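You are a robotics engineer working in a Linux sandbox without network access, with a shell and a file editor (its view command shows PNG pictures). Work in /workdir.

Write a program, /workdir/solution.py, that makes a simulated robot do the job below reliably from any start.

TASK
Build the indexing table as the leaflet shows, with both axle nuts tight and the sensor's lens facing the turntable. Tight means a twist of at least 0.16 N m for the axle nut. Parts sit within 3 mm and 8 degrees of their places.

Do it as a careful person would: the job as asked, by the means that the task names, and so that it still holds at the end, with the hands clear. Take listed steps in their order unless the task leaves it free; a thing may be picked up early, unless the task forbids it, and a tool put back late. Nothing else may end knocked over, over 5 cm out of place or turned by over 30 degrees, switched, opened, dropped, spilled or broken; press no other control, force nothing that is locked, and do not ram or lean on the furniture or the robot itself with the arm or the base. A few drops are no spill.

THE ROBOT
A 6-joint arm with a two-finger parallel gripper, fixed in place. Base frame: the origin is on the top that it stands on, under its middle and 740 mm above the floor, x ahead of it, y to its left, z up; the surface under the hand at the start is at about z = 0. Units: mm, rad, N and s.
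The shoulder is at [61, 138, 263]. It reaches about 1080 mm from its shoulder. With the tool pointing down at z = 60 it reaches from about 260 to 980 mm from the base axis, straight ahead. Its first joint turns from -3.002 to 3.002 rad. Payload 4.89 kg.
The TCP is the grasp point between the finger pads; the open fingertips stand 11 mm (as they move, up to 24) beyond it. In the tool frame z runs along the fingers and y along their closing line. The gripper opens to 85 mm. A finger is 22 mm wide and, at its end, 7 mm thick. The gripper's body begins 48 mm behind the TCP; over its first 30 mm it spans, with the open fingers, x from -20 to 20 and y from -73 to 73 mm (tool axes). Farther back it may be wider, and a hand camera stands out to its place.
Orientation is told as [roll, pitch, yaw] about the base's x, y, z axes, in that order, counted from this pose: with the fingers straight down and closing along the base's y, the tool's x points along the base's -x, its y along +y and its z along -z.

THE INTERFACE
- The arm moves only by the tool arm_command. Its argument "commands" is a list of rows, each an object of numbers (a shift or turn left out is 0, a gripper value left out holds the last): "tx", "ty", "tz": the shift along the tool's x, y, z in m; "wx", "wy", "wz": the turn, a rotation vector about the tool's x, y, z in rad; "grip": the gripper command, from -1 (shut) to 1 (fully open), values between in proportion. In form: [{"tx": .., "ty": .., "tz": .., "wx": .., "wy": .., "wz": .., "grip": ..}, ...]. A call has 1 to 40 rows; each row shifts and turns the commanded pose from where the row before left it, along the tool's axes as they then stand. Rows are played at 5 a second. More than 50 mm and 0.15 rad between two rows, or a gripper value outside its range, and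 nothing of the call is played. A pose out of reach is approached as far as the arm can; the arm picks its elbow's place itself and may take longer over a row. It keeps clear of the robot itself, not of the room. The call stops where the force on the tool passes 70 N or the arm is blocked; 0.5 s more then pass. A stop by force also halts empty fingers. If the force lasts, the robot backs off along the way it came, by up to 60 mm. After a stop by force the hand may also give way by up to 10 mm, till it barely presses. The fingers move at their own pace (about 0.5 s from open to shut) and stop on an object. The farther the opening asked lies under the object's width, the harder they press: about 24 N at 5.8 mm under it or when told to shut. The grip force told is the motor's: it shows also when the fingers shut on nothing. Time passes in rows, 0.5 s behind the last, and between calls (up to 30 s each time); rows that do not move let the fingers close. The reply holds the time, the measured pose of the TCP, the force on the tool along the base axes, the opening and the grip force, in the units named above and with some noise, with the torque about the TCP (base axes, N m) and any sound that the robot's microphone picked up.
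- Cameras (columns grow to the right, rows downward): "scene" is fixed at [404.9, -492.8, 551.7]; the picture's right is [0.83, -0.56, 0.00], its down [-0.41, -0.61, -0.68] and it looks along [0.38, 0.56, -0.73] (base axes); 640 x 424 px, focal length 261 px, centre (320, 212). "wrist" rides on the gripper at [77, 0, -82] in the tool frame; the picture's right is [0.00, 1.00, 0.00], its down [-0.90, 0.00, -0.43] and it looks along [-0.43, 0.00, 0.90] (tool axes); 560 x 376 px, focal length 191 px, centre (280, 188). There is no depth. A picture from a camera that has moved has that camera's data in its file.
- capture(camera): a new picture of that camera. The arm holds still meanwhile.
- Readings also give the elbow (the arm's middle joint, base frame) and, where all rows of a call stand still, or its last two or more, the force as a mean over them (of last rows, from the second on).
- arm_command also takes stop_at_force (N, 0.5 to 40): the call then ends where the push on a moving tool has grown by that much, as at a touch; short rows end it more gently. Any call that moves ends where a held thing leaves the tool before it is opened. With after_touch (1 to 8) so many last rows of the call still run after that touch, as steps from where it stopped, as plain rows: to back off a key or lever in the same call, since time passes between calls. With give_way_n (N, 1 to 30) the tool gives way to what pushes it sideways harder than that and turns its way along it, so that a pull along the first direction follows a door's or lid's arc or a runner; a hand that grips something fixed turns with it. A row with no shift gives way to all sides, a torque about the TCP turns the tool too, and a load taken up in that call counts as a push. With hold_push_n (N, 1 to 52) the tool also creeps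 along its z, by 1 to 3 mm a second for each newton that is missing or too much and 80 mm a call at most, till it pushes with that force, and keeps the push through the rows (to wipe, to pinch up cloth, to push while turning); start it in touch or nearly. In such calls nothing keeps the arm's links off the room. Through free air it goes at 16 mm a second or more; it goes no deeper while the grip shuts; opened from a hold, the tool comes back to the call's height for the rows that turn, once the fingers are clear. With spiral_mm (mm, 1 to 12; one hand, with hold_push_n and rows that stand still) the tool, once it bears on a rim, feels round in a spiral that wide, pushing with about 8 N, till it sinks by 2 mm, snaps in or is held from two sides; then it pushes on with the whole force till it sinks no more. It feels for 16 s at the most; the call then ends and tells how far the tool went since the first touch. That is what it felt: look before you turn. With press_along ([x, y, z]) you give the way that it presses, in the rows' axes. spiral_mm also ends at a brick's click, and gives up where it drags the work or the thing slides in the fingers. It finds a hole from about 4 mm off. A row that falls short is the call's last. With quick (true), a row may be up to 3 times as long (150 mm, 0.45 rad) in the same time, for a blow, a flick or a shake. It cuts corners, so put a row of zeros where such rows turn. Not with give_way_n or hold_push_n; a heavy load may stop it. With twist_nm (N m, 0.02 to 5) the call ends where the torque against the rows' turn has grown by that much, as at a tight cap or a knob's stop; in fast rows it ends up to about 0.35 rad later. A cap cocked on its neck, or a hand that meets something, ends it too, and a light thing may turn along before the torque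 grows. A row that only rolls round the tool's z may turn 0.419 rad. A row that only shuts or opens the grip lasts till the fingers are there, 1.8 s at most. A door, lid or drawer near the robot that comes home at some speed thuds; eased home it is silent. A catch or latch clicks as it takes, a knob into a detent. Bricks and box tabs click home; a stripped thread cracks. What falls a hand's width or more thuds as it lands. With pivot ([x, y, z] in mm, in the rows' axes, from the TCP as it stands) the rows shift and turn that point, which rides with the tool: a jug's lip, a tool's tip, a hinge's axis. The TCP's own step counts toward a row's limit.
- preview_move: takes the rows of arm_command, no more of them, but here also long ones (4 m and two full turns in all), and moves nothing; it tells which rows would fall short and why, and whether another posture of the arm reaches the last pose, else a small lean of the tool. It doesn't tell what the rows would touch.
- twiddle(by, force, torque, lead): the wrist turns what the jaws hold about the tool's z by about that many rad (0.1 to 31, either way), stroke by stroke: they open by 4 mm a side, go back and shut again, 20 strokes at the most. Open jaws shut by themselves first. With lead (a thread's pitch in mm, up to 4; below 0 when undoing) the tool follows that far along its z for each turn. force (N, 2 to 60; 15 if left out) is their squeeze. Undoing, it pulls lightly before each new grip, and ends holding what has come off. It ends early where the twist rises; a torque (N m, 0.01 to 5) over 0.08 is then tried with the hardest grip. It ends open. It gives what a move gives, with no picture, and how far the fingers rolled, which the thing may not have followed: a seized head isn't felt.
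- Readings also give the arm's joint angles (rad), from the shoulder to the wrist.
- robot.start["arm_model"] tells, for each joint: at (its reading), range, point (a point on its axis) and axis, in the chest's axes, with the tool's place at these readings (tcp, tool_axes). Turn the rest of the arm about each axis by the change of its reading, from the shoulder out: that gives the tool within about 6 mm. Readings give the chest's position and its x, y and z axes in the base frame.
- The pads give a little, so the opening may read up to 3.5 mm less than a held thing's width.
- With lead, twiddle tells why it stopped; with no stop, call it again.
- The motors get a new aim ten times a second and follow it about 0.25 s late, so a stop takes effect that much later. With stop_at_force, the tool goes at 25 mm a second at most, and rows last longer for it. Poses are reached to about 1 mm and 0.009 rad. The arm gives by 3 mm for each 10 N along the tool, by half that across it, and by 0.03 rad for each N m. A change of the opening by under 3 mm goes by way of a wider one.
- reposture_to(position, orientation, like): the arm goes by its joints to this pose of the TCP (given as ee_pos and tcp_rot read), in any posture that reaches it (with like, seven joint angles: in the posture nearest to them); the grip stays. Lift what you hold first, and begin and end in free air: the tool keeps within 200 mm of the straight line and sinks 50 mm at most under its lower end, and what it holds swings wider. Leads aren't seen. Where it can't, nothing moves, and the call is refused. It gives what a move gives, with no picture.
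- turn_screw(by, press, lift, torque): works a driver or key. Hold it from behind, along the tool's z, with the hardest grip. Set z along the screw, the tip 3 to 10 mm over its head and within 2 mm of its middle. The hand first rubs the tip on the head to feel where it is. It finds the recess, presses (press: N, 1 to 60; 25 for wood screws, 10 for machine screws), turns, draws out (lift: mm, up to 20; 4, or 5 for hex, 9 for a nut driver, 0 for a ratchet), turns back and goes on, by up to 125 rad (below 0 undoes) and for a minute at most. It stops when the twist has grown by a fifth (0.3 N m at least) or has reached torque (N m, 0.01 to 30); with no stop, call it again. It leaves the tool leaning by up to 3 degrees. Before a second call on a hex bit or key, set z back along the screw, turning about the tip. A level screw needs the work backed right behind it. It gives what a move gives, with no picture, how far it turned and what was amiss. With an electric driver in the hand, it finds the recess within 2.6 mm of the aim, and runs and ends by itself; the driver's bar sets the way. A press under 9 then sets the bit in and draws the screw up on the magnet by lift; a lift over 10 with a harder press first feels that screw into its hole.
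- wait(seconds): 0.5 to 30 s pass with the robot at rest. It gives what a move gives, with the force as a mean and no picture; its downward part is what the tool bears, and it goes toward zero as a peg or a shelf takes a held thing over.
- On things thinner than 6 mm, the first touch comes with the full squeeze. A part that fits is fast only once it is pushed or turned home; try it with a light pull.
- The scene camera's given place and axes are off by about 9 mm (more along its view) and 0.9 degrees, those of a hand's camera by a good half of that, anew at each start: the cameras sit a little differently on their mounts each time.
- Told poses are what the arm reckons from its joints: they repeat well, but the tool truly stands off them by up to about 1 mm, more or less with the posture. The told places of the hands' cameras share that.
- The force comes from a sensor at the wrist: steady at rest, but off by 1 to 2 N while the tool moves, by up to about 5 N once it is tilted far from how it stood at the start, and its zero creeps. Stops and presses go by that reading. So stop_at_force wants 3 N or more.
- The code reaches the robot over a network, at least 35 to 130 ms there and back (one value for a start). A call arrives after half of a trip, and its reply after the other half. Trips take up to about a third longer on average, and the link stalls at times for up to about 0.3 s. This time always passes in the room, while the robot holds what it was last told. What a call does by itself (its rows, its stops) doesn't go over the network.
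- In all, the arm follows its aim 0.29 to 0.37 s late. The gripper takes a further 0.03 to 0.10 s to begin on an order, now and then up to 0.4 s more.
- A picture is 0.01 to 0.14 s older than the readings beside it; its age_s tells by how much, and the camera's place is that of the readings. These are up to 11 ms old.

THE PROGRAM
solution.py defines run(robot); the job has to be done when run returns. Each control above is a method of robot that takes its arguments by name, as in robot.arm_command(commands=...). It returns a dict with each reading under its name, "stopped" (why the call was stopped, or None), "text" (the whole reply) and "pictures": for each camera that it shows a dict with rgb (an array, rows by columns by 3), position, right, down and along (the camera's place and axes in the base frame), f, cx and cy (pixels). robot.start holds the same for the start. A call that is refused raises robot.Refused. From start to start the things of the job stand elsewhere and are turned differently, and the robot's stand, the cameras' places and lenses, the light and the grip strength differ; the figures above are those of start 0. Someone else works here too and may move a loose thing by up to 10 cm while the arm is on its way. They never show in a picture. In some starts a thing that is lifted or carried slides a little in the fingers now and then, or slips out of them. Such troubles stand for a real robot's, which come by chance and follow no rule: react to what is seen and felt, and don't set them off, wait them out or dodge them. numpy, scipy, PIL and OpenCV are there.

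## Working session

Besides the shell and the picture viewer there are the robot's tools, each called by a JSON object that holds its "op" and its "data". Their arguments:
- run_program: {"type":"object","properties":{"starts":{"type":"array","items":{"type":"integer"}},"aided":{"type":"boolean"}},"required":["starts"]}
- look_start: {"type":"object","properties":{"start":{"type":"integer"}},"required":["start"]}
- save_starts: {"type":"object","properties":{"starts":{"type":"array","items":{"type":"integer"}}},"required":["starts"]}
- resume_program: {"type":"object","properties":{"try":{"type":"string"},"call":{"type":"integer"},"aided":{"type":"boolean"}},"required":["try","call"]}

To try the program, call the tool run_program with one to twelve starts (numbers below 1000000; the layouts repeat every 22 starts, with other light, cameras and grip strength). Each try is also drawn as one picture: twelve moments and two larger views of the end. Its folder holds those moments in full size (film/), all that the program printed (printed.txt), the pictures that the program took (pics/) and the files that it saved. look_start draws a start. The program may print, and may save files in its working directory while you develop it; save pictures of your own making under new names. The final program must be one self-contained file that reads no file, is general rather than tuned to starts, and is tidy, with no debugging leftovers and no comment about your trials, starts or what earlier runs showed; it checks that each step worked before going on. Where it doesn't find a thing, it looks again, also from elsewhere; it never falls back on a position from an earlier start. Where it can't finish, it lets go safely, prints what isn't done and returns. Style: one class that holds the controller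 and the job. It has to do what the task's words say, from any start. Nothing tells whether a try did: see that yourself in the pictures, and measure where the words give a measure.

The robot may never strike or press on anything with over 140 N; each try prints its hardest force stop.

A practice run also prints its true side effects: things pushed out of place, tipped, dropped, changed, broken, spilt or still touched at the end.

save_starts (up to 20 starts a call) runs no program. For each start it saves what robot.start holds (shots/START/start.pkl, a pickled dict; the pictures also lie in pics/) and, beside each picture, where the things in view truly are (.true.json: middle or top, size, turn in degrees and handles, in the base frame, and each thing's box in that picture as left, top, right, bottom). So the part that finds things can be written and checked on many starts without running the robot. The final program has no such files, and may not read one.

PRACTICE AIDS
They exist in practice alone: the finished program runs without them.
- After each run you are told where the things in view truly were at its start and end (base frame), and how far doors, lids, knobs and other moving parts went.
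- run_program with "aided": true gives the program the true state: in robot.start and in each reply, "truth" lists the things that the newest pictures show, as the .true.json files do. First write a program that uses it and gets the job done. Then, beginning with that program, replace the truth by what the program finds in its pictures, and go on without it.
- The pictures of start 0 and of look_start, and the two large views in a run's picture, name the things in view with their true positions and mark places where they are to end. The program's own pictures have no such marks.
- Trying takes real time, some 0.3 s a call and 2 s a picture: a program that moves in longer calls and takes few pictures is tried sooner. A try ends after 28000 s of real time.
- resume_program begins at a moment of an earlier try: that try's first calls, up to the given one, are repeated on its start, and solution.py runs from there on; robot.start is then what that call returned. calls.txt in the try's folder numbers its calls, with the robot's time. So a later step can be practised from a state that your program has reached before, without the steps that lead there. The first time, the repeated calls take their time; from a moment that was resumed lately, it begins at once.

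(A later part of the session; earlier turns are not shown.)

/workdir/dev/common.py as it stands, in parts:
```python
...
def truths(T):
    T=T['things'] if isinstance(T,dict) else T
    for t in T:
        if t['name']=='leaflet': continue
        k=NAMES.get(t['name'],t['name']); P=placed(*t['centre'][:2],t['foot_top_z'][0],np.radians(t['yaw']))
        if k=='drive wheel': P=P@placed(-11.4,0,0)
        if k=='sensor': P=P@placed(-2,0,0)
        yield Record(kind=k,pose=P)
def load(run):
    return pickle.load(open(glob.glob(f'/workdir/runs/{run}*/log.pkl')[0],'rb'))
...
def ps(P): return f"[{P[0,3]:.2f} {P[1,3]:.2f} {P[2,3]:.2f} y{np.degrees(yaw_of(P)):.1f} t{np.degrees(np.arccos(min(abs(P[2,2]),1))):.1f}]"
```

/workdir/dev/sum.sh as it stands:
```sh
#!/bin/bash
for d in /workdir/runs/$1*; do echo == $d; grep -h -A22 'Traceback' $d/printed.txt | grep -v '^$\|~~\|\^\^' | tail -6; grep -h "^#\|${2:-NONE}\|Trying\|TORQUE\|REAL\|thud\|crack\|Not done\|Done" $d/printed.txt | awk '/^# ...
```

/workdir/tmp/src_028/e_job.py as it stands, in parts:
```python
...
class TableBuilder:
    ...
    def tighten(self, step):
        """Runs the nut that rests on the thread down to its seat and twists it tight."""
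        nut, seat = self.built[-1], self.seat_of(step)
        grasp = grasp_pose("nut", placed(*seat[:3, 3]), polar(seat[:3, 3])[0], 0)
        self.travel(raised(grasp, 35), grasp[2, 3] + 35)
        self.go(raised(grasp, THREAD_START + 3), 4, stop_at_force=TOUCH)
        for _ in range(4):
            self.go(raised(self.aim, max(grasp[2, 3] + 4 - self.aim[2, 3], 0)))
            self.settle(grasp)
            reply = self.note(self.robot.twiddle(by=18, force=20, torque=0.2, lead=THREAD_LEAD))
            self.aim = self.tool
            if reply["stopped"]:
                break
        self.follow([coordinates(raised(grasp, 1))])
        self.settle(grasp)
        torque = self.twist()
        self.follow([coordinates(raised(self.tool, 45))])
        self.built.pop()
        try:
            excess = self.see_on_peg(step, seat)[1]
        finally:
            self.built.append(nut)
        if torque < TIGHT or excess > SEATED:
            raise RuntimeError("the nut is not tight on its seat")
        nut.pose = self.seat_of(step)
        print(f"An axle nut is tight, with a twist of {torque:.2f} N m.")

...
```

{"op": "run_program", "data": {"starts": [57,52,1076,1009,1095,59,61,54,201,205], "aided": true}}

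```text
start 57: the program ran to its end; ended at 869 s after 326 calls; force stops 0; side effects: none; picture: runs/035_start57/film.png
truly, at the start (base frame, mm): indexer base middle [480.0, 45.0, 45.0], turned 0.0 degrees; short spacer middle [828.0, -8.0, 5.0], turned 51.0 degrees; long spacer middle [742.0, -110.0, 9.0], turned 37.0 degrees; drive wheel middle [814.0, 109.0, 24.0], turned 26.0 degrees; star wheel middle [205.0, -87.0, 23.0], turned 17.0 degrees; turntable middle [219.0, 108.0, 10.0], turned 21.0 degrees; hand wheel middle [889.0, -123.0, 7.0], turned -29.0 degrees; workpiece nest middle [441.0, -92.0, 8.0], turned 69.0 degrees; workpiece nest middle [361.0, -165.0, 8.0], turned 150.0 degrees; workpiece nest middle [673.0, 34.0, 8.0], turned -79.0 degrees; workpiece nest middle [548.0, -160.0, 8.0], turned 69.0 degrees; optical sensor middle [463.0, 158.0, 14.0], turned 21.0 degrees; axle nut middle [642.0, -69.0, 7.0], turned -109.0 degrees; axle nut middle [586.0, -76.0, 7.0], turned 58.0 degrees; leaflet middle [492.0, 355.0, 133.0], turned -2.0 degrees
truly, at the end (base frame, mm): indexer base middle [480.0, 45.0, 45.0], turned 0.0 degrees; drive wheel middle [581.0, 45.0, 46.0], turned 0.0 degrees; star wheel middle [470.0, 45.0, 52.0], turned 0.0 degrees; turntable middle [470.0, 45.0, 66.0], turned -1.0 degrees; hand wheel middle [570.0, 45.0, 63.0], turned 0.0 degrees; workpiece nest middle [521.0, 44.0, 70.0], turned 114.0 degrees; workpiece nest middle [470.0, -5.0, 70.0], turned 164.0 degrees; workpiece nest middle [420.0, 46.0, 70.0], turned -76.0 degrees; workpiece nest middle [471.0, 95.0, 70.0], turned 83.0 degrees; optical sensor middle [370.0, 45.0, 76.0], turned 0.0 degrees; axle nut middle [570.0, 45.0,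 78.0], turned -102.0 degrees; axle nut middle [470.0, 45.0, 84.0], turned 79.0 degrees; leaflet middle [492.0, 355.0, 133.0], turned -2.0 degrees

start 52: the program ran to its end; ended at 823 s after 302 calls; force stops 0; side effects: none; picture: runs/035_start52/film.png
truly, at the start (base frame, mm): indexer base middle [205.0, 480.0, 45.0], turned 90.0 degrees; short spacer middle [397.0, 708.0, 5.0], turned 102.0 degrees; long spacer middle [365.0, 637.0, 9.0], turned -112.0 degrees; drive wheel middle [122.0, 752.0, 24.0], turned 1.0 degrees; star wheel middle [354.0, 198.0, 23.0], turned 119.0 degrees; turntable middle [151.0, 189.0, 10.0], turned 97.0 degrees; hand wheel middle [387.0, 867.0, 7.0], turned -67.0 degrees; workpiece nest middle [384.0, 329.0, 8.0], turned 79.0 degrees; workpiece nest middle [342.0, 444.0, 8.0], turned 117.0 degrees; workpiece nest middle [346.0, 534.0, 8.0], turned 159.0 degrees; workpiece nest middle [315.0, 702.0, 8.0], turned 144.0 degrees; optical sensor middle [92.0, 388.0, 14.0], turned 46.0 degrees; axle nut middle [98.0, 595.0, 7.0], turned 179.0 degrees; axle nut middle [421.0, 465.0, 7.0], turned 150.0 degrees; leaflet middle [-99.0, 478.0, 133.0], turned 96.0 degrees
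truly, at the end (base frame, mm): indexer base middle [204.0, 480.0, 45.0], turned 90.0 degrees; drive wheel middle [204.0, 581.0, 46.0], turned 90.0 degrees; turntable middle [204.0, 470.0, 66.0], turned 89.0 degrees; hand wheel middle [204.0, 570.0, 63.0], turned -91.0 degrees; workpiece nest middle [203.0, 420.0, 70.0], turned 108.0 degrees; workpiece nest middle [255.0, 469.0, 70.0], turned 116.0 degrees; workpiece nest middle [206.0, 520.0, 70.0], turned 158.0 degrees; workpiece nest middle [154.0, 471.0, 70.0], turned 83.0 degrees; optical sensor middle [205.0, 370.0, 76.0], turned 91.0 degrees; axle nut middle [205.0, 470.0, 84.0], turned -131.0 degrees; axle nut middle [204.0, 570.0, 78.0], turned -129.0 degrees; leaflet middle [-99.0, 478.0, 133.0], turned 96.0 degrees

start 1076: the program ran to its end; ended at 881 s after 317 calls; force stops 0; side effects: none; picture: runs/035_start1076/film.png
truly, at the start (base frame, mm): indexer base middle [479.0, 19.0, 45.0], turned 0.0 degrees; short spacer middle [764.0, -78.0, 5.0], turned -33.0 degrees; long spacer middle [467.0, -116.0, 9.0], turned -102.0 degrees; drive wheel middle [767.0, 142.0, 24.0], turned -92.0 degrees; star wheel middle [200.0, -114.0, 23.0], turned 22.0 degrees; turntable middle [199.0, 98.0, 10.0], turned 6.0 degrees; hand wheel middle [834.0, -14.0, 7.0], turned -51.0 degrees; workpiece nest middle [398.0, -131.0, 8.0], turned 179.0 degrees; workpiece nest middle [564.0, -122.0, 8.0], turned 62.0 degrees; workpiece nest middle [708.0, 9.0, 8.0], turned 98.0 degrees; workpiece nest middle [587.0, 152.0, 8.0], turned -154.0 degrees; optical sensor middle [660.0, 125.0, 14.0], turned -127.0 degrees; axle nut middle [853.0, -94.0, 7.0], turned -110.0 degrees; axle nut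 middle [723.0, -152.0, 7.0], turned 96.0 degrees
truly, at the end (base frame, mm): indexer base middle [478.0, 19.0, 45.0], turned 1.0 degrees; drive wheel middle [580.0, 20.0, 46.0], turned 0.0 degrees; star wheel middle [468.0, 19.0, 52.0], turned 90.0 degrees; turntable middle [469.0, 19.0, 66.0], turned 0.0 degrees; hand wheel middle [569.0, 20.0, 63.0], turned -91.0 degrees; workpiece nest middle [469.0, 69.0, 70.0], turned 149.0 degrees; workpiece nest middle [469.0, -30.0, 70.0], turned 18.0 degrees; workpiece nest middle [419.0, 19.0, 70.0], turned 99.0 degrees; workpiece nest middle [519.0, 20.0, 70.0], turned -166.0 degrees; optical sensor middle [369.0, 18.0, 76.0], turned 1.0 degrees; axle nut middle [568.0, 20.0, 78.0], turned -103.0 degrees; axle nut middle [468.0, 19.0, 84.0], turned 111.0 degrees; leaflet middle [531.0, 343.0, 133.0], turned 2.0 degrees

start 1009: the program ran to its end; ended at 1196 s after 470 calls; force stops 0; side effects: none; picture: runs/035_start1009/film.png
truly, at the start (base frame, mm): indexer base middle [110.0, 488.0, 45.0], turned -86.0 degrees; short spacer middle [384.0, 859.0, 5.0], turned 176.0 degrees; long spacer middle [422.0, 741.0, 9.0], turned -23.0 degrees; drive wheel middle [166.0, 741.0, 24.0], turned 128.0 degrees; star wheel middle [311.0, 176.0, 23.0], turned 95.0 degrees; turntable middle [148.0, 184.0, 10.0], turned 94.0 degrees; hand wheel middle [396.0, 802.0, 7.0], turned -73.0 degrees; workpiece nest middle [435.0, 405.0, 8.0], turned 2.0 degrees; workpiece nest middle [308.0, 538.0, 8.0], turned 95.0 degrees; workpiece nest middle [322.0, 346.0, 8.0], turned -23.0 degrees; workpiece nest middle [396.0, 676.0, 8.0], turned -60.0 degrees; optical sensor middle [344.0, 453.0, 14.0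], turned 131.0 degrees; axle nut middle [286.0, 854.0, 7.0], turned 160.0 degrees; axle nut middle [327.0, 611.0, 7.0], turned 48.0 degrees; leaflet middle [-114.0, 446.0, 133.0], turned 88.0 degrees
truly, at the end (base frame, mm): indexer base middle [110.0, 488.0, 45.0], turned -86.0 degrees; drive wheel middle [116.0, 386.0, 46.0], turned -87.0 degrees; turntable middle [109.0, 498.0, 66.0], turned 94.0 degrees; hand wheel middle [115.0, 397.0, 63.0], turned -87.0 degrees; workpiece nest middle [114.0, 448.0, 70.0], turned -101.0 degrees; workpiece nest middle [160.0, 501.0, 70.0], turned 88.0 degrees; workpiece nest middle [106.0, 548.0, 70.0], turned 27.0 degrees; workpiece nest middle [59.0, 494.0, 70.0], turned -86.0 degrees; optical sensor middle [103.0, 597.0, 76.0], turned -86.0 degrees; axle nut middle [115.0, 398.0, 78.0], turned 173.0 degrees; axle nut middle [109.0, 498.0, 84.0], turned 75.0 degrees; leaflet middle [-114.0, 446.0, 133.0], turned 88.0 degrees

start 1095: the program ran to its end; ended at 649 s after 265 calls; force stops 0; side effects: none; picture: runs/035_start1095/film.png
truly, at the start (base frame, mm): indexer base middle [91.0, 490.0, 45.0], turned 90.0 degrees; short spacer middle [308.0, 634.0, 5.0], turned 0.0 degrees; long spacer middle [-32.0, 583.0, 9.0], turned -62.0 degrees; drive wheel middle [40.0, 778.0, 24.0], turned -72.0 degrees; star wheel middle [260.0, 192.0, 23.0], turned 84.0 degrees; turntable middle [40.0, 220.0, 10.0], turned 114.0 degrees; hand wheel middle [231.0, 848.0, 7.0], turned 105.0 degrees; workpiece nest middle [286.0, 305.0, 8.0], turned -174.0 degrees; workpiece nest middle [248.0, 401.0, 8.0], turned -98.0 degrees; workpiece nest middle [261.0, 701.0, 8.0], turned 78.0 degrees; workpiece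 nest middle [308.0, 516.0, 8.0], turned -91.0 degrees; optical sensor middle [-34.0, 410.0, 14.0], turned 101.0 degrees; axle nut middle [182.0, 762.0, 7.0], turned 47.0 degrees; axle nut middle [235.0, 538.0, 7.0], turned -145.0 degrees
truly, at the end (base frame, mm): indexer base middle [91.0, 490.0, 45.0], turned 90.0 degrees; drive wheel middle [90.0, 592.0, 46.0], turned 91.0 degrees; turntable middle [92.0, 481.0, 66.0], turned 91.0 degrees; hand wheel middle [91.0, 581.0, 63.0], turned 91.0 degrees; workpiece nest middle [286.0, 305.0, 8.0], turned -174.0 degrees; workpiece nest middle [248.0, 401.0, 8.0], turned -98.0 degrees; workpiece nest middle [261.0, 701.0, 8.0], turned 78.0 degrees; workpiece nest middle [308.0, 516.0, 8.0], turned -91.0 degrees; optical sensor middle [-34.0, 410.0, 14.0], turned 101.0 degrees; axle nut middle [91.0, 480.0, 84.0], turned -125.0 degrees; leaflet middle [-186.0, 480.0, 133.0], turned 86.0 degrees

start 59: the program ran to its end; ended at 894 s after 353 calls; force stops 0; side effects: none; picture: runs/035_start59/film.png
truly, at the start (base frame, mm): indexer base middle [200.0, 482.0, 45.0], turned 88.0 degrees; short spacer middle [320.0, 612.0, 5.0], turned 177.0 degrees; long spacer middle [408.0, 687.0, 9.0], turned -91.0 degrees; drive wheel middle [88.0, 737.0, 24.0], turned -81.0 degrees; star wheel middle [325.0, 227.0, 23.0], turned 93.0 degrees; turntable middle [134.0, 208.0, 10.0], turned 108.0 degrees; hand wheel middle [222.0, 912.0, 7.0], turned 154.0 degrees; workpiece nest middle [381.0, 548.0, 8.0], turned -116.0 degrees; workpiece nest middle [384.0, 409.0, 8.0], turned 99.0 degrees; workpiece nest middle [329.0, 680.0, 8.0], turned 8.0 degrees; workpiece nest middle [435.0, 327.0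, 8.0], turned 107.0 degrees; optical sensor middle [30.0, 384.0, 14.0], turned 161.0 degrees; axle nut middle [270.0, 835.0, 7.0], turned 114.0 degrees; axle nut middle [338.0, 792.0, 7.0], turned 19.0 degrees
truly, at the end (base frame, mm): indexer base middle [199.0, 482.0, 45.0], turned 88.0 degrees; drive wheel middle [202.0, 583.0, 46.0], turned 89.0 degrees; turntable middle [199.0, 472.0, 66.0], turned 89.0 degrees; hand wheel middle [202.0, 572.0, 63.0], turned 179.0 degrees; workpiece nest middle [200.0, 523.0, 70.0], turned -102.0 degrees; workpiece nest middle [249.0, 471.0, 70.0], turned 102.0 degrees; workpiece nest middle [149.0, 473.0, 70.0], turned -38.0 degrees; workpiece nest middle [198.0, 422.0, 70.0], turned 166.0 degrees; optical sensor middle [195.0, 372.0, 76.0], turned 88.0 degrees; axle nut middle [202.0, 572.0, 78.0], turned 120.0 degrees; axle nut middle [199.0, 472.0, 84.0], turned 27.0 degrees; leaflet middle [-111.0, 549.0, 133.0], turned 88.0 degrees

start 61: the program ran to its end; ended at 930 s after 347 calls; force stops 0; side effects: none; picture: runs/035_start61/film.png
truly, at the start (base frame, mm): indexer base middle [91.0, 490.0, 45.0], turned 90.0 degrees; short spacer middle [308.0, 634.0, 5.0], turned 0.0 degrees; long spacer middle [-32.0, 583.0, 9.0], turned -62.0 degrees; drive wheel middle [40.0, 778.0, 24.0], turned -72.0 degrees; star wheel middle [260.0, 192.0, 23.0], turned 84.0 degrees; turntable middle [40.0, 220.0, 10.0], turned 114.0 degrees; hand wheel middle [231.0, 848.0, 7.0], turned 105.0 degrees; workpiece nest middle [286.0, 305.0, 8.0], turned -174.0 degrees; workpiece nest middle [248.0, 401.0, 8.0], turned -98.0 degrees; workpiece nest middle [261.0, 701.0, 8.0], turned 78.0 degrees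; workpiece nest middle [308.0, 516.0, 8.0], turned -91.0 degrees; optical sensor middle [-34.0, 410.0, 14.0], turned 101.0 degrees; axle nut middle [182.0, 762.0, 7.0], turned 47.0 degrees; axle nut middle [235.0, 538.0, 7.0], turned -145.0 degrees; leaflet middle [-186.0, 480.0, 133.0], turned 86.0 degrees
truly, at the end (base frame, mm): indexer base middle [91.0, 490.0, 45.0], turned 91.0 degrees; drive wheel middle [90.0, 592.0, 46.0], turned 94.0 degrees; star wheel middle [91.0, 480.0, 52.0], turned 91.0 degrees; turntable middle [92.0, 480.0, 66.0], turned 90.0 degrees; hand wheel middle [91.0, 580.0, 63.0], turned 94.0 degrees; workpiece nest middle [91.0, 431.0, 70.0], turned -143.0 degrees; workpiece nest middle [141.0, 480.0, 70.0], turned -95.0 degrees; workpiece nest middle [41.0, 480.0, 70.0], turned 33.0 degrees; workpiece nest middle [92.0, 530.0, 70.0], turned -31.0 degrees; optical sensor middle [92.0, 380.0, 76.0], turned 91.0 degrees; axle nut middle [90.0, 580.0, 78.0], turned 54.0 degrees; axle nut middle [91.0, 480.0, 84.0], turned -123.0 degrees; leaflet middle [-186.0, 480.0, 133.0], turned 86.0 degrees

start 54: the program ran to its end; ended at 846 s after 315 calls; force stops 0; side effects: none; picture: runs/035_start54/film.png
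truly, at the start (base frame, mm): indexer base middle [503.0, -136.0, 45.0], turned -4.0 degrees; short spacer middle [545.0, 17.0, 5.0], turned 128.0 degrees; long spacer middle [529.0, -260.0, 9.0], turned -78.0 degrees; drive wheel middle [839.0, -34.0, 24.0], turned 53.0 degrees; star wheel middle [241.0, -219.0, 23.0], turned 4.0 degrees; turntable middle [248.0, -23.0, 10.0], turned 14.0 degrees; hand wheel middle [840.0, -214.0, 7.0], turned -20.0 degrees; workpiece nest middle [205.0, -340.0, 8.0], turned 91.0 degrees; workpiece nest middle [627.0, -264.0, 8.0], turned -20.0 degrees; workpiece nest middle [626.0, 52.0, 8.0], turned -30.0 degrees; workpiece nest middle [384.0, 0.0, 8.0], turned 177.0 degrees; optical sensor middle [703.0, 39.0, 14.0], turned -12.0 degrees; axle nut middle [462.0, -291.0, 7.0], turned -49.0 degrees; axle nut middle [658.0, -332.0, 7.0], turned 79.0 degrees
truly, at the end (base frame, mm): indexer base middle [503.0, -135.0, 45.0], turned -4.0 degrees; drive wheel middle [604.0, -142.0, 46.0], turned -4.0 degrees; star wheel middle [493.0, -134.0, 52.0], turned 86.0 degrees; turntable middle [493.0, -135.0, 66.0], turned -3.0 degrees; hand wheel middle [593.0, -141.0, 63.0], turned -4.0 degrees; workpiece nest middle [443.0, -132.0, 70.0], turned 164.0 degrees; workpiece nest middle [543.0, -137.0, 70.0], turned -8.0 degrees; workpiece nest middle [490.0, -184.0, 70.0], turned -109.0 degrees; workpiece nest middle [496.0, -84.0, 70.0], turned 160.0 degrees; optical sensor middle [393.0, -127.0, 76.0], turned -4.0 degrees; axle nut middle [493.0, -134.0, 84.0], turned -37.0 degrees; axle nut middle [593.0, -142.0, 78.0], turned 137.0 degrees; leaflet middle [405.0, 208.0, 133.0], turned 2.0 degrees

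start 201: the program ran to its end; ended at 848 s after 329 calls; force stops 0; side effects: none; picture: runs/035_start201/film.png
truly, at the start (base frame, mm): indexer base middle [191.0, 489.0, 45.0], turned 91.0 degrees; short spacer middle [300.0, 318.0, 5.0], turned -163.0 degrees; long spacer middle [358.0, 631.0, 9.0], turned 41.0 degrees; drive wheel middle [72.0, 755.0, 24.0], turned 96.0 degrees; star wheel middle [358.0, 189.0, 23.0], turned 108.0 degrees; turntable middle [140.0, 235.0, 10.0], turned 106.0 degrees; hand wheel middle [189.0, 904.0, 7.0], turned -73.0 degrees; workpiece nest middle [366.0, 457.0, 8.0], turned -110.0 degrees; workpiece nest middle [309.0, 719.0, 8.0], turned 12.0 degrees; workpiece nest middle [186.0, 701.0, 8.0], turned 158.0 degrees; workpiece nest middle [375.0, 309.0, 8.0], turned 172.0 degrees; optical sensor middle [59.0, 550.0, 14.0], turned 112.0 degrees; axle nut middle [330.0, 919.0, 7.0], turned -78.0 degrees; axle nut middle [442.0, 786.0, 7.0], turned 99.0 degrees
truly, at the end (base frame, mm): indexer base middle [190.0, 489.0, 45.0], turned 91.0 degrees; drive wheel middle [188.0, 590.0, 46.0], turned 91.0 degrees; turntable middle [191.0, 479.0, 66.0], turned 92.0 degrees; hand wheel middle [188.0, 578.0, 63.0], turned -88.0 degrees; workpiece nest middle [240.0, 480.0, 70.0], turned -108.0 degrees; workpiece nest middle [141.0, 478.0, 70.0], turned -47.0 degrees; workpiece nest middle [189.0, 528.0, 70.0], turned 174.0 degrees; workpiece nest middle [191.0, 429.0, 70.0], turned -156.0 degrees; optical sensor middle [193.0, 379.0, 76.0], turned 91.0 degrees; axle nut middle [188.0, 579.0, 78.0], turned -74.0 degrees; axle nut middle [190.0, 479.0, 84.0], turned 31.0 degrees; leaflet middle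 [-109.0, 383.0, 133.0], turned 93.0 degrees

start 205: the program ran to its end; ended at 837 s after 321 calls; force stops 0; side effects: none; picture: runs/035_start205/film.png
truly, at the start (base frame, mm): indexer base middle [480.0, 95.0, 45.0], turned 0.0 degrees; short spacer middle [769.0, -28.0, 5.0], turned -129.0 degrees; long spacer middle [677.0, 237.0, 9.0], turned 50.0 degrees; drive wheel middle [815.0, 110.0, 24.0], turned -30.0 degrees; star wheel middle [218.0, -37.0, 23.0], turned -11.0 degrees; turntable middle [230.0, 160.0, 10.0], turned 25.0 degrees; hand wheel middle [762.0, -92.0, 7.0], turned -38.0 degrees; workpiece nest middle [590.0, -33.0, 8.0], turned -167.0 degrees; workpiece nest middle [425.0, -56.0, 8.0], turned 64.0 degrees; workpiece nest middle [506.0, -42.0, 8.0], turned 4.0 degrees; workpiece nest middle [517.0, -117.0, 8.0], turned -36.0 degrees; optical sensor middle [662.0, 144.0, 14.0], turned -154.0 degrees; axle nut middle [825.0, -11.0, 7.0], turned -12.0 degrees; axle nut middle [664.0, -17.0, 7.0], turned 6.0 degrees
truly, at the end (base frame, mm): indexer base middle [480.0, 95.0, 45.0], turned 0.0 degrees; drive wheel middle [581.0, 96.0, 46.0], turned 1.0 degrees; star wheel middle [470.0, 95.0, 52.0], turned 0.0 degrees; turntable middle [470.0, 95.0, 66.0], turned 1.0 degrees; hand wheel middle [570.0, 96.0, 63.0], turned 1.0 degrees; workpiece nest middle [471.0, 45.0, 70.0], turned 164.0 degrees; workpiece nest middle [469.0, 146.0, 70.0], turned 19.0 degrees; workpiece nest middle [520.0, 97.0, 70.0], turned 37.0 degrees; workpiece nest middle [420.0, 94.0, 70.0], turned 41.0 degrees; optical sensor middle [370.0, 95.0, 76.0], turned 0.0 degrees; axle nut middle [570.0, 95.0, 78.0], turned -8.0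 degrees; axle nut middle [470.0, 95.0, 84.0], turned 28.0 degrees; leaflet middle [553.0, 395.0, 133.0], turned 3.0 degrees
```

```bash
cd /workdir; dev/sum.sh 035 'tight, with' | grep -v 'REAL\|TEXT' | sed 's/An axle nut is tight, with a twist of//' | cut -c1-140
```

```text
== /workdir/runs/035_start1009
#186  0.25 N m.
#232  0.23 N m.
#322 Trying again: the nest is no longer where it was.
#342 Trying again: the nest is no longer where it was.
#447 Trying again: the sensor has been turned.
#469 Done: the indexing table is built.
== /workdir/runs/035_start1076
#179  0.31 N m.
#219  0.26 N m.
#316 Done: the indexing table is built.
== /workdir/runs/035_start1095
#178  0.21 N m.
#188 Trying again: the nut has slipped out of the fingers.
#248 Trying again: the arm did not get to its goal.
#250 Trying again: the arm did not get to its goal.
#252 Trying again: the arm did not get to its goal.
#254 Trying again: the arm did not get to its goal.
#256 Trying again: the arm did not get to its goal.
#258 Trying again: the arm did not get to its goal.
#260 Trying again: the arm did not get to its goal.
#262 Trying again: the arm did not get to its goal.
#264 Not done: nut, nest, nest, nest, nest, sensor, because the arm did not get to its goal.
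== /workdir/runs/035_start201
#149 Trying again: the nut needs another grip.
#193  0.24 N m.
#234  0.30 N m.
#328 Done: the indexing table is built.
== /workdir/runs/035_start205
#27 Trying again: the long spacer is not between the fingers.
#30 Trying again: the long spacer is no longer where it was.
#179  0.24 N m.
#223  0.23 N m.
#320 Done: the indexing table is built.
== /workdir/runs/035_start52
#168  0.25 N m.
#208  0.25 N m.
#301 Done: the indexing table is built.
== /workdir/runs/035_start54
#183  0.28 N m.
#219  0.25 N m.
#314 Done: the indexing table is built.
== /workdir/runs/035_start57
#62 Trying again: the nest is not between the fingers.
#65 Trying again: the nest is no longer where it was.
#177  0.26 N m.
#217  0.25 N m.
#299 Trying again: the sensor needs another grip.
#325 Done: the indexing table is built.
== /workdir/runs/035_start59
#30 Trying again: the long spacer has slipped out of the fingers.
#32 Trying again: the arm did not get to its goal.
#205  0.23 N m.
#260  0.20 N m.
#352 Done: the indexing table is built.
== /workdir/runs/035_start61
#27 Trying again: the long spacer is not between the fingers.
#30 Trying again: the long spacer is no longer where it was.
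#98 Trying again: the star wheel lies askew in the fingers.
#209  0.23 N m.
#250  0.24 N m.
#346 Done: the indexing table is built.
```

View /workdir/runs/035_start1095/film.png

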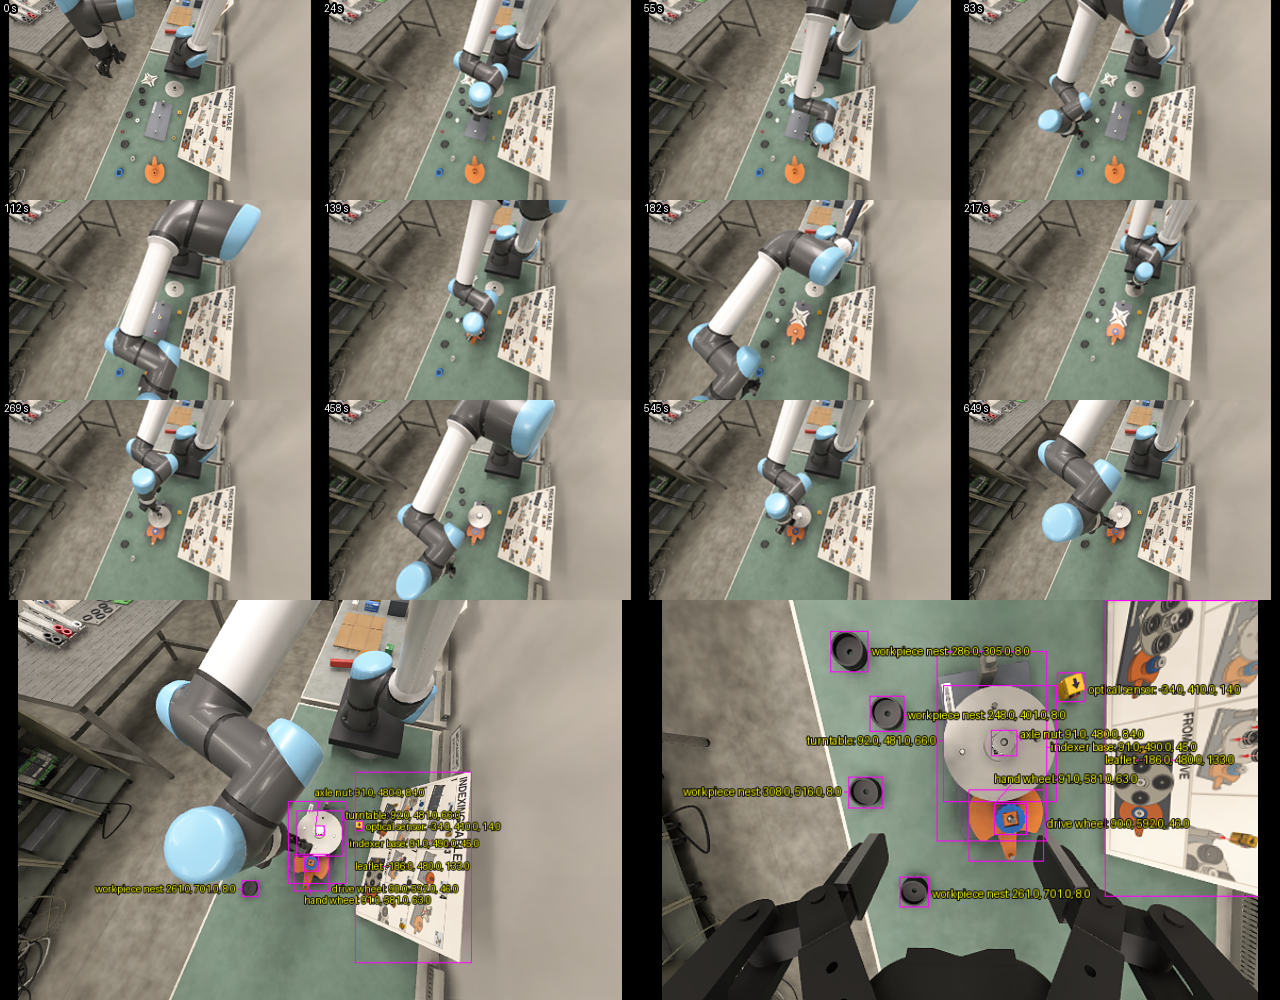

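```bash
cd /workdir && f=runs/035_start1095/printed.txt; awk '/^#186 /,/^#189 /' $f | cut -c1-260; awk '/^#189 /,/^#246 /' $f | grep 'FIT inspect\|DETECT\|axis' | cut -c1-200;  awk '/^#246 /,/^#251 /' $f | cut -c1-420; echo; awk '/^#29 /,/^#34 /' runs/035_start59/printed.txt | cut -c1-420; python - <<'E'
exec(open('/workdir/dev/common.py').read())
for i,p in enumerate(load('035_start1095')):
    if p['call']>185:
        n=[ps(t.pose) for t in truths(p['truth']) if t.kind=='nut' and t.pose[2,3]<70]
        if n: print(i,p['call'],n)
E
```

```text
#186 PIC 48 look<pick<fit_part
    FIT pick nut q0.89 n42 [181.09 761.69 -1.25 y-0.0 t0.0] d[-0.21  0.21 -0.  ] dy0.0 TRUE [181.00 762.00 0.00 y47.0 t0.0] 1
#187 t468 go<pick<fit_part n5  p[180.8, 761.1, 50.0] r[0.004, 0.002, 1.168] F[-0.2, 0.2, -0.6] M-0.02 w28.8 g36.6 
#188 t470 follow<travel<place n11  p[106.4, 618.0, 151.1] r[0.003, -0.005, 1.175] F[-0.4, 0.3, -0.1] M-0.02 w0.0 g29.5 stopped in row 9: the held thing left the tool; the commanded pose is 
    TEXT moment: [-0.05, -0.07, -0.02] | joints allow a turn about the tool's z of: [2.967, -3.142] | heard: thud | stopped in row 9: the held thing left the tool; the commanded pose is now the measured one
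Trying again: the nut has slipped out of the fingers.
#189 t472 follow<travel<overview n7  p[176.1, 671.3, 239.8] r[0.0, 0.299, 1.394] F[-0.3, -0.5, 0.0] M0.02 w0.0 g29.8 
    DETECT []
    FIT inspect nut q0.32 n176 [143.43 578.58 13.15 y-93.8 t90.0] d[ -4.97 -15.42  14.21] dy-93.8 TRUE [91.00 480.00 77.00 y-125.0 t0.0] 0
      axis [ 1.   -0.07 -0.  ]
    FIT inspect nut q0.35 n212 [34.47 584.88 13.13 y-175.2 t90.0] d[ 12.07 -13.12  14.19] dy-175.2 TRUE [91.00 480.00 77.00 y-125.0 t0.0] 0
      axis [-1.    0.04  0.  ]
    FIT inspect nut q0.29 n185 [144.79 580.97 13.15 y139.3 t90.0] d[-1.61 28.97 14.21] dy139.3 TRUE [91.00 480.00 77.00 y-125.0 t0.0] 0
      axis [ 1.   -0.01 -0.  ]
    DETECT []
    FIT inspect nut q0.42 n259 [-184.37 686.96 13.12 y78.3 t90.0] d[ 17.23 -37.04  14.19] dy78.3 TRUE [-287.00 984.00 -5.00 y120.0 t0.0] 90
      axis [ 0.15  0.99 -0.  ]
#246 PIC 76 look<look_from<inspect
    FIT inspect nut q0.55 n158 [-274.80 778.77 20.41 y-119.7 t41.8] d[-37.2   16.77  21.47] dy-119.7 TRUE [-287.00 984.00 -5.00 y120.0 t0.0] 90
      axis [ 0.66  0.05 -0.75]
#247 t611 follow<travel<pick n10  p[-258.8, 781.3, 150.2] r[0.005, 0.199, -3.078] F[-0.8, 0.6, 0.4] M-0.02 w85.1 g0.1 stopped in row 9: the arm was blocked; the commanded pose is now the m
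#248 t614 go<follow<travel n13 {'stop_at_force': 7.0} p[-258.3, 781.7, 174.8] r[0.017, 0.199, -3.084] F[-0.3, 0.0, 0.5] M0.0 w85.1 g0.1 stopped in row 11: the arm was blocked; the commanded pose is now the 
Trying again: the arm did not get to its goal.
#249 t616 follow<travel<pick n4  p[-245.3, 788.5, 173.3] r[-0.004, 0.202, -3.091] F[-0.5, 0.2, 0.3] M-0.02 w85.1 g0.1 stopped in row 3: the arm was blocked (hand on something outside); the
#250 t619 go<follow<travel n12 {'stop_at_force': 7.0} p[-253.4, 787.8, 212.2] r[-0.004, 0.204, -3.091] F[0.3, -0.1, 0.6] M0.0 w85.1 g0.1 
Trying again: the arm did not get to its goal.
#251 t620 follow<travel<pick n5  p[-257.7, 787.8, 198.1] r[-0.009, 0.203, -3.094] F[0.7, 0.0, 0.2] M0.01 w85.1 g0.1 stopped in row 3: the arm was blocked; the commanded pose is now the m

#29 PIC 12 look<pick<fit_part
    FIT pick long spacer q0.75 n39 [407.99 686.63 -1.42 y0.0 t0.0] d[ 0.25 -0.11 -0.  ] dy0.0 TRUE [408.00 687.00 0.00 y-92.0 t0.0] 0
#30 t60 go<pick<fit_part n5  p[407.4, 685.8, 56.5] r[0.005, -0.002, 0.852] F[0.1, 0.0, 0.1] M-0.01 w0.0 g21.0 
Trying again: the long spacer has slipped out of the fingers.
#31 t61 follow<travel<overview n11  p[407.6, 686.0, 56.8] r[0.007, -0.002, 0.852] F[0.4, 0.1, 0.4] M0.0 w0.0 g20.7 stopped in row 1: the held thing left the tool; the commanded pose is 
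#32 t64 go<follow<travel n13 {'stop_at_force': 7.0} p[407.3, 685.9, 96.5] r[0.005, -0.002, 0.852] F[0.6, 0.1, 0.0] M-0.01 w0.0 g20.5 
Trying again: the arm did not get to its goal.
#33 t67 follow<travel<overview n10  p[242.7, 654.8, 240.3] r[0.003, 0.297, 1.3] F[0.0, -0.4, -0.1] M-0.05 w0.0 g20.9 
#34 t69 grip<overview<hunt n2  p[242.8, 654.8, 240.2] r[0.003, 0.297, 1.3] F[0.0, -0.3, 0.0] M-0.05 w85.0 g0.2 
48 186 ['[181.00 762.00 0.00 y47.0 t0.0]']
49 191 ['[-287.00 984.00 -5.00 y120.0 t0.0]']
50 193 ['[-287.00 984.00 -5.00 y120.0 t0.0]']
51 195 ['[-287.00 984.00 -5.00 y120.0 t0.0]']
52 197 ['[-287.00 984.00 -5.00 y120.0 t0.0]']
53 199 ['[-287.00 984.00 -5.00 y120.0 t0.0]']
54 201 ['[-287.00 984.00 -5.00 y120.0 t0.0]']
55 203 ['[-287.00 984.00 -5.00 y120.0 t0.0]']
56 205 ['[-287.00 984.00 -5.00 y120.0 t0.0]']
57 207 ['[-287.00 984.00 -5.00 y120.0 t0.0]']
58 209 ['[-287.00 984.00 -5.00 y120.0 t0.0]']
59 211 ['[-287.00 984.00 -5.00 y120.0 t0.0]']
60 213 ['[-287.00 984.00 -5.00 y120.0 t0.0]']
61 215 ['[-287.00 984.00 -5.00 y120.0 t0.0]']
62 217 ['[-287.00 984.00 -5.00 y120.0 t0.0]']
63 219 ['[-287.00 984.00 -5.00 y120.0 t0.0]']
64 221 ['[-287.00 984.00 -5.00 y120.0 t0.0]']
65 224 ['[-287.00 984.00 -5.00 y120.0 t0.0]']
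66 226 ['[-287.00 984.00 -5.00 y120.0 t0.0]']
67 228 ['[-287.00 984.00 -5.00 y120.0 t0.0]']
68 230 ['[-287.00 984.00 -5.00 y120.0 t0.0]']
69 232 ['[-287.00 984.00 -5.00 y120.0 t0.0]']
70 234 ['[-287.00 984.00 -5.00 y120.0 t0.0]']
71 236 ['[-287.00 984.00 -5.00 y120.0 t0.0]']
72 238 ['[-287.00 984.00 -5.00 y120.0 t0.0]']
73 240 ['[-287.00 984.00 -5.00 y120.0 t0.0]']
74 242 ['[-287.00 984.00 -5.00 y120.0 t0.0]']
75 244 ['[-287.00 984.00 -5.00 y120.0 t0.0]']
76 246 ['[-287.00 984.00 -5.00 y120.0 t0.0]']
```

```bash
cd /workdir && grep 'FIT pick nest\|FIT pick sensor\|DETECT\|Trying\|inspect nest\|inspect sensor\|still_there\|FIT see_carried' runs/035_start1009/printed.txt | cut -c1-150
```

```text
    DETECT [('nut', '[327.04 611.07 -0.38 y-0.0 t0.0]'), ('nut', '[285.60 853.79 -0.38 y-0.0 t0.0]'), ('star wheel', '[310.93 176.09 -0.38 y5.0 t0.0]'
    FIT see_carried long spacer q0.92 n40 [109.16 498.37 108.83 y63.7 t0.3] d[0.   0.01 0.01] dy-0.0 TRUE [109.00 498.00 110.00 y41.0 t0.0] 0
    FIT see_carried short spacer q0.67 n40 [117.58 396.37 99.61 y4.1 t0.3] d[-0.08  0.04 -0.44] dy0.0 TRUE [117.00 396.00 101.00 y180.0 t0.0] 0
    FIT see_carried drive wheel q0.77 n99 [116.07 397.79 101.60 y-86.3 t0.1] d[-0.17  0.17 -0.4 ] dy0.2 TRUE [115.40 398.38 103.00 y-87.0 t0.0] 0
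    FIT see_carried star wheel q0.82 n91 [110.88 497.81 107.03 y93.9 t0.2] d[-0.1   0.18 -0.31] dy0.1 TRUE [111.00 498.00 107.00 y-176.0 t0.0] 0
    FIT see_carried hand wheel q0.88 n56 [117.56 396.80 101.62 y3.6 t0.2] d[ 0.04 -0.03 -0.29] dy0.2 TRUE [117.00 397.00 103.00 y-87.0 t0.0] 0
    FIT see_carried turntable q0.84 n130 [108.47 498.25 109.52 y4.1 t0.3] d[-0.03 -0.01  0.04] dy-0.0 TRUE [108.00 498.00 110.00 y95.0 t0.0] 0
    FIT see_carried nut q0.64 n41 [110.13 497.38 109.84 y18.9 t0.3] d[ 0.13 -0.04  0.1 ] dy-0.0 TRUE [110.00 498.00 110.00 y67.0 t0.0] 1
    FIT see_carried nut q0.65 n42 [116.79 397.52 103.72 y3.7 t0.4] d[ 0.16 -0.06 -0.05] dy0.0 TRUE [116.00 397.00 105.00 y164.0 t0.0] 0
    FIT still_there nest q0.49 n103 [321.43 346.02 -0.50 y0.0 t0.0] d[-0.42  0.02  0.  ] dy0.0 TRUE [322.00 346.00 0.00 y-23.0 t0.0] 0
    FIT still_there nest q0.46 n102 [307.65 538.87 -0.50 y-0.0 t0.0] d[-0.54  0.64  0.  ] dy0.0 TRUE [308.00 538.00 0.00 y95.0 t0.0] 0
    FIT still_there nest q0.61 n102 [395.48 676.22 -0.50 y0.0 t0.0] d[ 0.2  -0.03 -0.  ] dy0.0 TRUE [396.00 676.00 0.00 y-60.0 t0.0] 0
    FIT still_there sensor q0.52 n54 [345.72 451.59 -0.50 y-49.0 t0.0] d[ 0.56 -0.36 -0.  ] dy-0.1 TRUE [345.31 451.49 0.00 y131.0 t0.0] 0
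    DETECT []
    FIT inspect nest q0.00 n0 [102.54 494.98 -0.06 y96.2 t0.0] d[7.74 3.62 0.3 ] dy96.2 TRUE [308.00 538.00 0.00 y95.0 t0.0] 0
    FIT inspect nest q0.22 n171 [76.25 591.90 15.64 y-90.0 t0.0] d[-22.54  -5.47  16.  ] dy-90.0 TRUE [308.00 538.00 0.00 y95.0 t0.0] 0
    FIT inspect nest q0.30 n219 [61.85 411.98 23.17 y-171.3 t90.0] d[ 13.06 -17.39  23.53] dy-171.3 TRUE [322.00 346.00 0.00 y-23.0 t0.0] 0
    FIT still_there nest q0.48 n103 [321.24 347.06 -0.50 y0.0 t0.0] d[-0.61  1.06  0.  ] dy0.0 TRUE [322.00 346.00 0.00 y-23.0 t0.0] 0
    FIT still_there nest q0.39 n102 [307.71 538.02 -0.50 y-0.0 t0.0] d[-0.48 -0.2   0.  ] dy0.0 TRUE [308.00 538.00 0.00 y95.0 t0.0] 0
    FIT still_there nest q0.44 n102 [394.71 676.05 -0.50 y0.0 t0.0] d[-0.57 -0.2   0.  ] dy0.0 TRUE [396.00 676.00 0.00 y-60.0 t0.0] 0
    FIT still_there sensor q0.46 n43 [345.63 452.40 -0.50 y-48.6 t0.0] d[ 0.47  0.45 -0.  ] dy0.3 TRUE [345.31 451.49 0.00 y131.0 t0.0] 0
    DETECT [('nest', '[308.15 539.05 -0.37 y-0.0 t0.0]'), ('nest', '[432.54 406.58 -0.37 y0.0 t0.0]')]
    FIT inspect nest q0.63 n400 [308.64 538.18 -0.13 y176.3 t0.0] d[ 0.49 -0.86  0.25] dy176.3 TRUE [308.00 538.00 0.00 y95.0 t0.0] 0
    FIT pick nest q0.65 n101 [308.20 538.27 -0.13 y176.3 t0.0] d[-0.44  0.08 -0.  ] dy0.0 TRUE [308.00 538.00 0.00 y95.0 t0.0] 0
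    FIT pick nest q0.75 n204 [308.26 538.26 -0.43 y176.3 t0.0] d[ 0.05 -0.01 -0.3 ] dy0.0 TRUE [308.00 538.00 0.00 y95.0 t0.0] 0
    FIT pick nest q0.83 n103 [308.26 538.26 -0.43 y176.3 t0.0] d[ 0.05 -0.01 -0.3 ] dy0.0 TRUE [308.00 538.00 0.00 y95.0 t0.0] 0
    FIT pick nest q0.75 n83 [308.22 538.16 -0.43 y176.3 t0.0] d[-0.04 -0.1  -0.  ] dy0.0 TRUE [308.00 538.00 0.00 y96.0 t0.0] 0
    FIT see_carried nest q0.67 n84 [159.68 501.80 87.90 y169.3 t0.3] d[ 0.05 -0.03 -0.24] dy0.0 TRUE [160.00 502.00 89.00 y89.0 t0.0] 0
    FIT still_there nest q0.42 n103 [321.27 346.02 -0.50 y0.0 t0.0] d[-0.58  0.02  0.  ] dy0.0 TRUE [322.00 346.00 0.00 y-23.0 t0.0] 0
    FIT still_there nest q0.64 n102 [395.45 676.55 -0.50 y0.0 t0.0] d[0.17 0.3  0.  ] dy0.0 TRUE [396.00 676.00 0.00 y-60.0 t0.0] 0
    FIT still_there sensor q0.51 n54 [345.58 452.01 -0.50 y-49.1 t0.0] d[ 0.43  0.06 -0.  ] dy-0.2 TRUE [345.31 451.49 0.00 y131.0 t0.0] 0
    DETECT []
    FIT inspect nest q0.71 n245 [159.54 501.03 61.37 y-88.5 t0.6] d[62.7   7.91 61.82] dy-88.5 TRUE [160.00 501.00 62.00 y88.0 t0.0] 0
    FIT pick nest q0.41 n58 [156.88 498.84 61.37 y-88.5 t0.6] d[-2.66 -2.19  0.  ] dy0.0 TRUE [160.00 501.00 62.00 y88.0 t0.0] 0
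    FIT still_there nest q0.54 n103 [321.94 346.07 -0.50 y0.0 t0.0] d[ 0.09  0.07 -0.  ] dy0.0 TRUE [322.00 346.00 0.00 y-23.0 t0.0] 0
    FIT still_there nest q0.00 n0 [392.28 673.25 -0.50 y0.0 t0.0] d[-3. -3.  0.] dy0.0 TRUE [396.00 676.00 0.00 y-60.0 t0.0] 0
    FIT still_there sensor q0.00 n1 [349.55 456.17 -0.50 y-46.7 t0.0] d[4.4  4.22 0.  ] dy2.2 TRUE [345.31 451.49 0.00 y131.0 t0.0] 0
    DETECT []
Trying again: the nest is no longer where it was.
    FIT still_there nest q0.46 n103 [321.27 346.35 -0.50 y0.0 t0.0] d[-0.58  0.35  0.  ] dy0.0 TRUE [322.00 346.00 0.00 y-23.0 t0.0] 0
    FIT still_there nest q0.61 n102 [395.40 676.33 -0.50 y0.0 t0.0] d[0.12 0.08 0.  ] dy0.0 TRUE [396.00 676.00 0.00 y-60.0 t0.0] 0
    FIT still_there sensor q0.51 n54 [345.42 452.07 -0.50 y-49.0 t0.0] d[ 0.26  0.12 -0.  ] dy-0.1 TRUE [345.31 451.49 0.00 y131.0 t0.0] 0
    DETECT []
    FIT inspect nest q0.67 n182 [159.61 501.15 61.30 y-70.8 t0.6] d[62.26  9.71 61.75] dy-70.8 TRUE [160.00 501.00 62.00 y88.0 t0.0] 0
    FIT pick nest q0.37 n66 [156.52 498.78 61.30 y-70.8 t0.6] d[-3.08 -2.37 -0.  ] dy0.0 TRUE [160.00 501.00 62.00 y88.0 t0.0] 0
    FIT still_there nest q0.58 n103 [321.46 345.86 -0.50 y0.0 t0.0] d[-0.39 -0.14  0.  ] dy0.0 TRUE [322.00 346.00 0.00 y-23.0 t0.0] 0
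    FIT still_there nest q0.00 n0 [392.28 673.25 -0.50 y0.0 t0.0] d[-3. -3.  0.] dy0.0 TRUE [396.00 676.00 0.00 y-60.0 t0.0] 0
    FIT still_there sensor q0.00 n1 [350.31 453.82 -0.50 y-48.1 t0.0] d[5.15 1.88 0.  ] dy0.8 TRUE [345.31 451.49 0.00 y131.0 t0.0] 0
    DETECT []
Trying again: the nest is no longer where it was.
    FIT still_there nest q0.42 n103 [321.28 346.29 -0.50 y0.0 t0.0] d[-0.57  0.3   0.  ] dy0.0 TRUE [322.00 346.00 0.00 y-23.0 t0.0] 0
    FIT still_there nest q0.69 n102 [395.65 676.48 -0.50 y0.0 t0.0] d[ 0.37  0.23 -0.  ] dy0.0 TRUE [396.00 676.00 0.00 y-60.0 t0.0] 0
    FIT still_there sensor q0.52 n54 [345.68 452.15 -0.50 y-49.4 t0.0] d[ 0.52  0.2  -0.  ] dy-0.5 TRUE [345.31 451.49 0.00 y131.0 t0.0] 0
    DETECT []
    FIT inspect nest q0.00 n0 [159.79 501.44 -0.13 y-0.1 t0.0] d[64.18  9.61  0.3 ] dy-0.1 TRUE [160.00 501.00 62.00 y88.0 t0.0] 0
    FIT inspect nest q0.19 n256 [68.10 577.83 -0.13 y-0.0 t0.0] d[-29.51 -18.     0.3 ] dy-0.0 TRUE [160.00 501.00 62.00 y88.0 t0.0] 0
    FIT inspect nest q0.27 n242 [62.51 398.70 23.08 y-87.6 t90.0] d[ 12.9  -31.13  23.51] dy-87.6 TRUE [160.00 501.00 62.00 y88.0 t0.0] 0
    FIT still_there nest q0.48 n103 [321.31 346.73 -0.50 y0.0 t0.0] d[-0.54  0.73  0.  ] dy0.0 TRUE [322.00 346.00 0.00 y-23.0 t0.0] 0
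    FIT still_there nest q0.44 n102 [392.71 676.37 -0.50 y0.0 t0.0] d[-2.57  0.12 -0.  ] dy0.0 TRUE [396.00 676.00 0.00 y-60.0 t0.0] 0
    FIT still_there sensor q0.43 n43 [345.38 452.30 -0.50 y-48.3 t0.0] d[0.22 0.35 0.  ] dy0.6 TRUE [345.31 451.49 0.00 y131.0 t0.0] 0
    DETECT [('nest', '[434.52 406.82 -0.41 y-0.0 t0.0]')]
    FIT inspect nest q0.54 n400 [435.22 405.21 -0.18 y-177.8 t0.0] d[ 0.7  -1.6   0.23] dy-177.8 TRUE [435.00 405.00 0.00 y2.0 t0.0] 0
    FIT pick nest q0.78 n101 [322.26 345.57 -0.50 y0.0 t0.0] d[ 0.41 -0.43 -0.  ] dy0.0 TRUE [322.00 346.00 0.00 y-23.0 t0.0] 0
    FIT pick nest q0.79 n204 [322.22 345.61 -0.82 y0.0 t0.0] d[-0.04  0.04 -0.31] dy0.0 TRUE [322.00 346.00 0.00 y-23.0 t0.0] 0
    FIT pick nest q0.76 n103 [322.22 345.61 -0.82 y0.0 t0.0] d[-0.04  0.04 -0.31] dy0.0 TRUE [322.00 346.00 0.00 y-23.0 t0.0] 0
    FIT pick nest q0.71 n82 [321.96 345.71 -0.82 y0.0 t0.0] d[-0.26  0.1  -0.  ] dy0.0 TRUE [322.00 346.00 0.00 y-23.0 t0.0] 0
    FIT see_carried nest q0.71 n83 [105.58 546.60 87.95 y49.3 t0.3] d[ 0.13  0.04 -0.12] dy-0.0 TRUE [105.00 547.00 89.00 y27.0 t0.0] 0
    FIT pick nest q0.68 n97 [435.20 404.94 -0.18 y-177.8 t0.0] d[-0.02 -0.27  0.  ] dy0.0 TRUE [435.00 405.00 0.00 y2.0 t0.0] 0
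    FIT pick nest q0.72 n201 [435.33 405.27 0.06 y-177.8 t0.0] d[0.13 0.33 0.25] dy0.0 TRUE [435.00 405.00 0.00 y2.0 t0.0] 0
    FIT pick nest q0.76 n103 [435.33 405.27 0.06 y-177.8 t0.0] d[0.13 0.33 0.25] dy0.0 TRUE [435.00 405.00 0.00 y2.0 t0.0] 0
    FIT pick nest q0.72 n85 [435.58 405.79 0.06 y-177.8 t0.0] d[0.25 0.51 0.  ] dy0.0 TRUE [436.00 406.00 0.00 y2.0 t0.0] 0
    FIT see_carried nest q0.76 n82 [112.31 446.75 88.68 y79.0 t0.2] d[-0.08  0.16 -0.09] dy-0.0 TRUE [112.00 447.00 89.00 y-101.0 t0.0] 0
    FIT pick nest q0.66 n101 [395.60 676.38 -0.50 y0.0 t0.0] d[0.33 0.13 0.  ] dy0.0 TRUE [396.00 676.00 0.00 y-60.0 t0.0] 0
    FIT pick nest q0.76 n204 [395.57 676.37 -0.82 y0.0 t0.0] d[-0.03 -0.01 -0.32] dy0.0 TRUE [396.00 676.00 0.00 y-60.0 t0.0] 0
    FIT pick nest q0.83 n103 [395.57 676.37 -0.82 y0.0 t0.0] d[-0.03 -0.01 -0.32] dy0.0 TRUE [396.00 676.00 0.00 y-60.0 t0.0] 0
    FIT pick nest q0.79 n84 [395.81 676.14 -0.82 y0.0 t0.0] d[ 0.24 -0.23 -0.  ] dy0.0 TRUE [396.00 676.00 0.00 y-60.0 t0.0] 0
    FIT see_carried nest q0.50 n85 [59.48 493.14 87.81 y-25.5 t0.2] d[-0.    0.04 -0.09] dy-0.0 TRUE [59.00 493.00 89.00 y-86.0 t0.0] 0
    FIT pick sensor q0.70 n43 [344.85 452.04 -0.50 y130.9 t0.0] d[-0.31  0.09 -0.  ] dy179.8 TRUE [345.31 451.49 0.00 y131.0 t0.0] 0
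Trying again: the sensor has been turned.
    FIT pick sensor q0.70 n43 [345.17 451.65 -0.50 y130.8 t0.0] d[ 0.32 -0.39 -0.  ] dy-0.1 TRUE [345.31 451.49 0.00 y131.0 t0.0] 0
    FIT pick sensor q0.82 n95 [345.09 452.12 -0.63 y131.4 t0.0] d[-0.08  0.47 -0.13] dy0.6 TRUE [345.31 451.49 0.00 y131.0 t0.0] 0
    FIT pick sensor q0.87 n53 [345.09 452.12 -0.63 y131.4 t0.0] d[-0.08  0.47 -0.13] dy0.6 TRUE [345.31 451.49 0.00 y131.0 t0.0] 0
    FIT pick sensor q0.86 n40 [345.54 452.73 -0.63 y130.4 t0.0] d[ 0.45  0.61 -0.  ] dy-1.0 TRUE [345.29 452.47 0.00 y130.0 t0.0] 0
    FIT see_carried sensor q0.91 n40 [102.26 598.56 97.33 y-86.2 t0.2] d[-0.04  0.02 -0.01] dy0.2 TRUE [101.86 599.00 98.00 y-86.0 t0.0] 0
```

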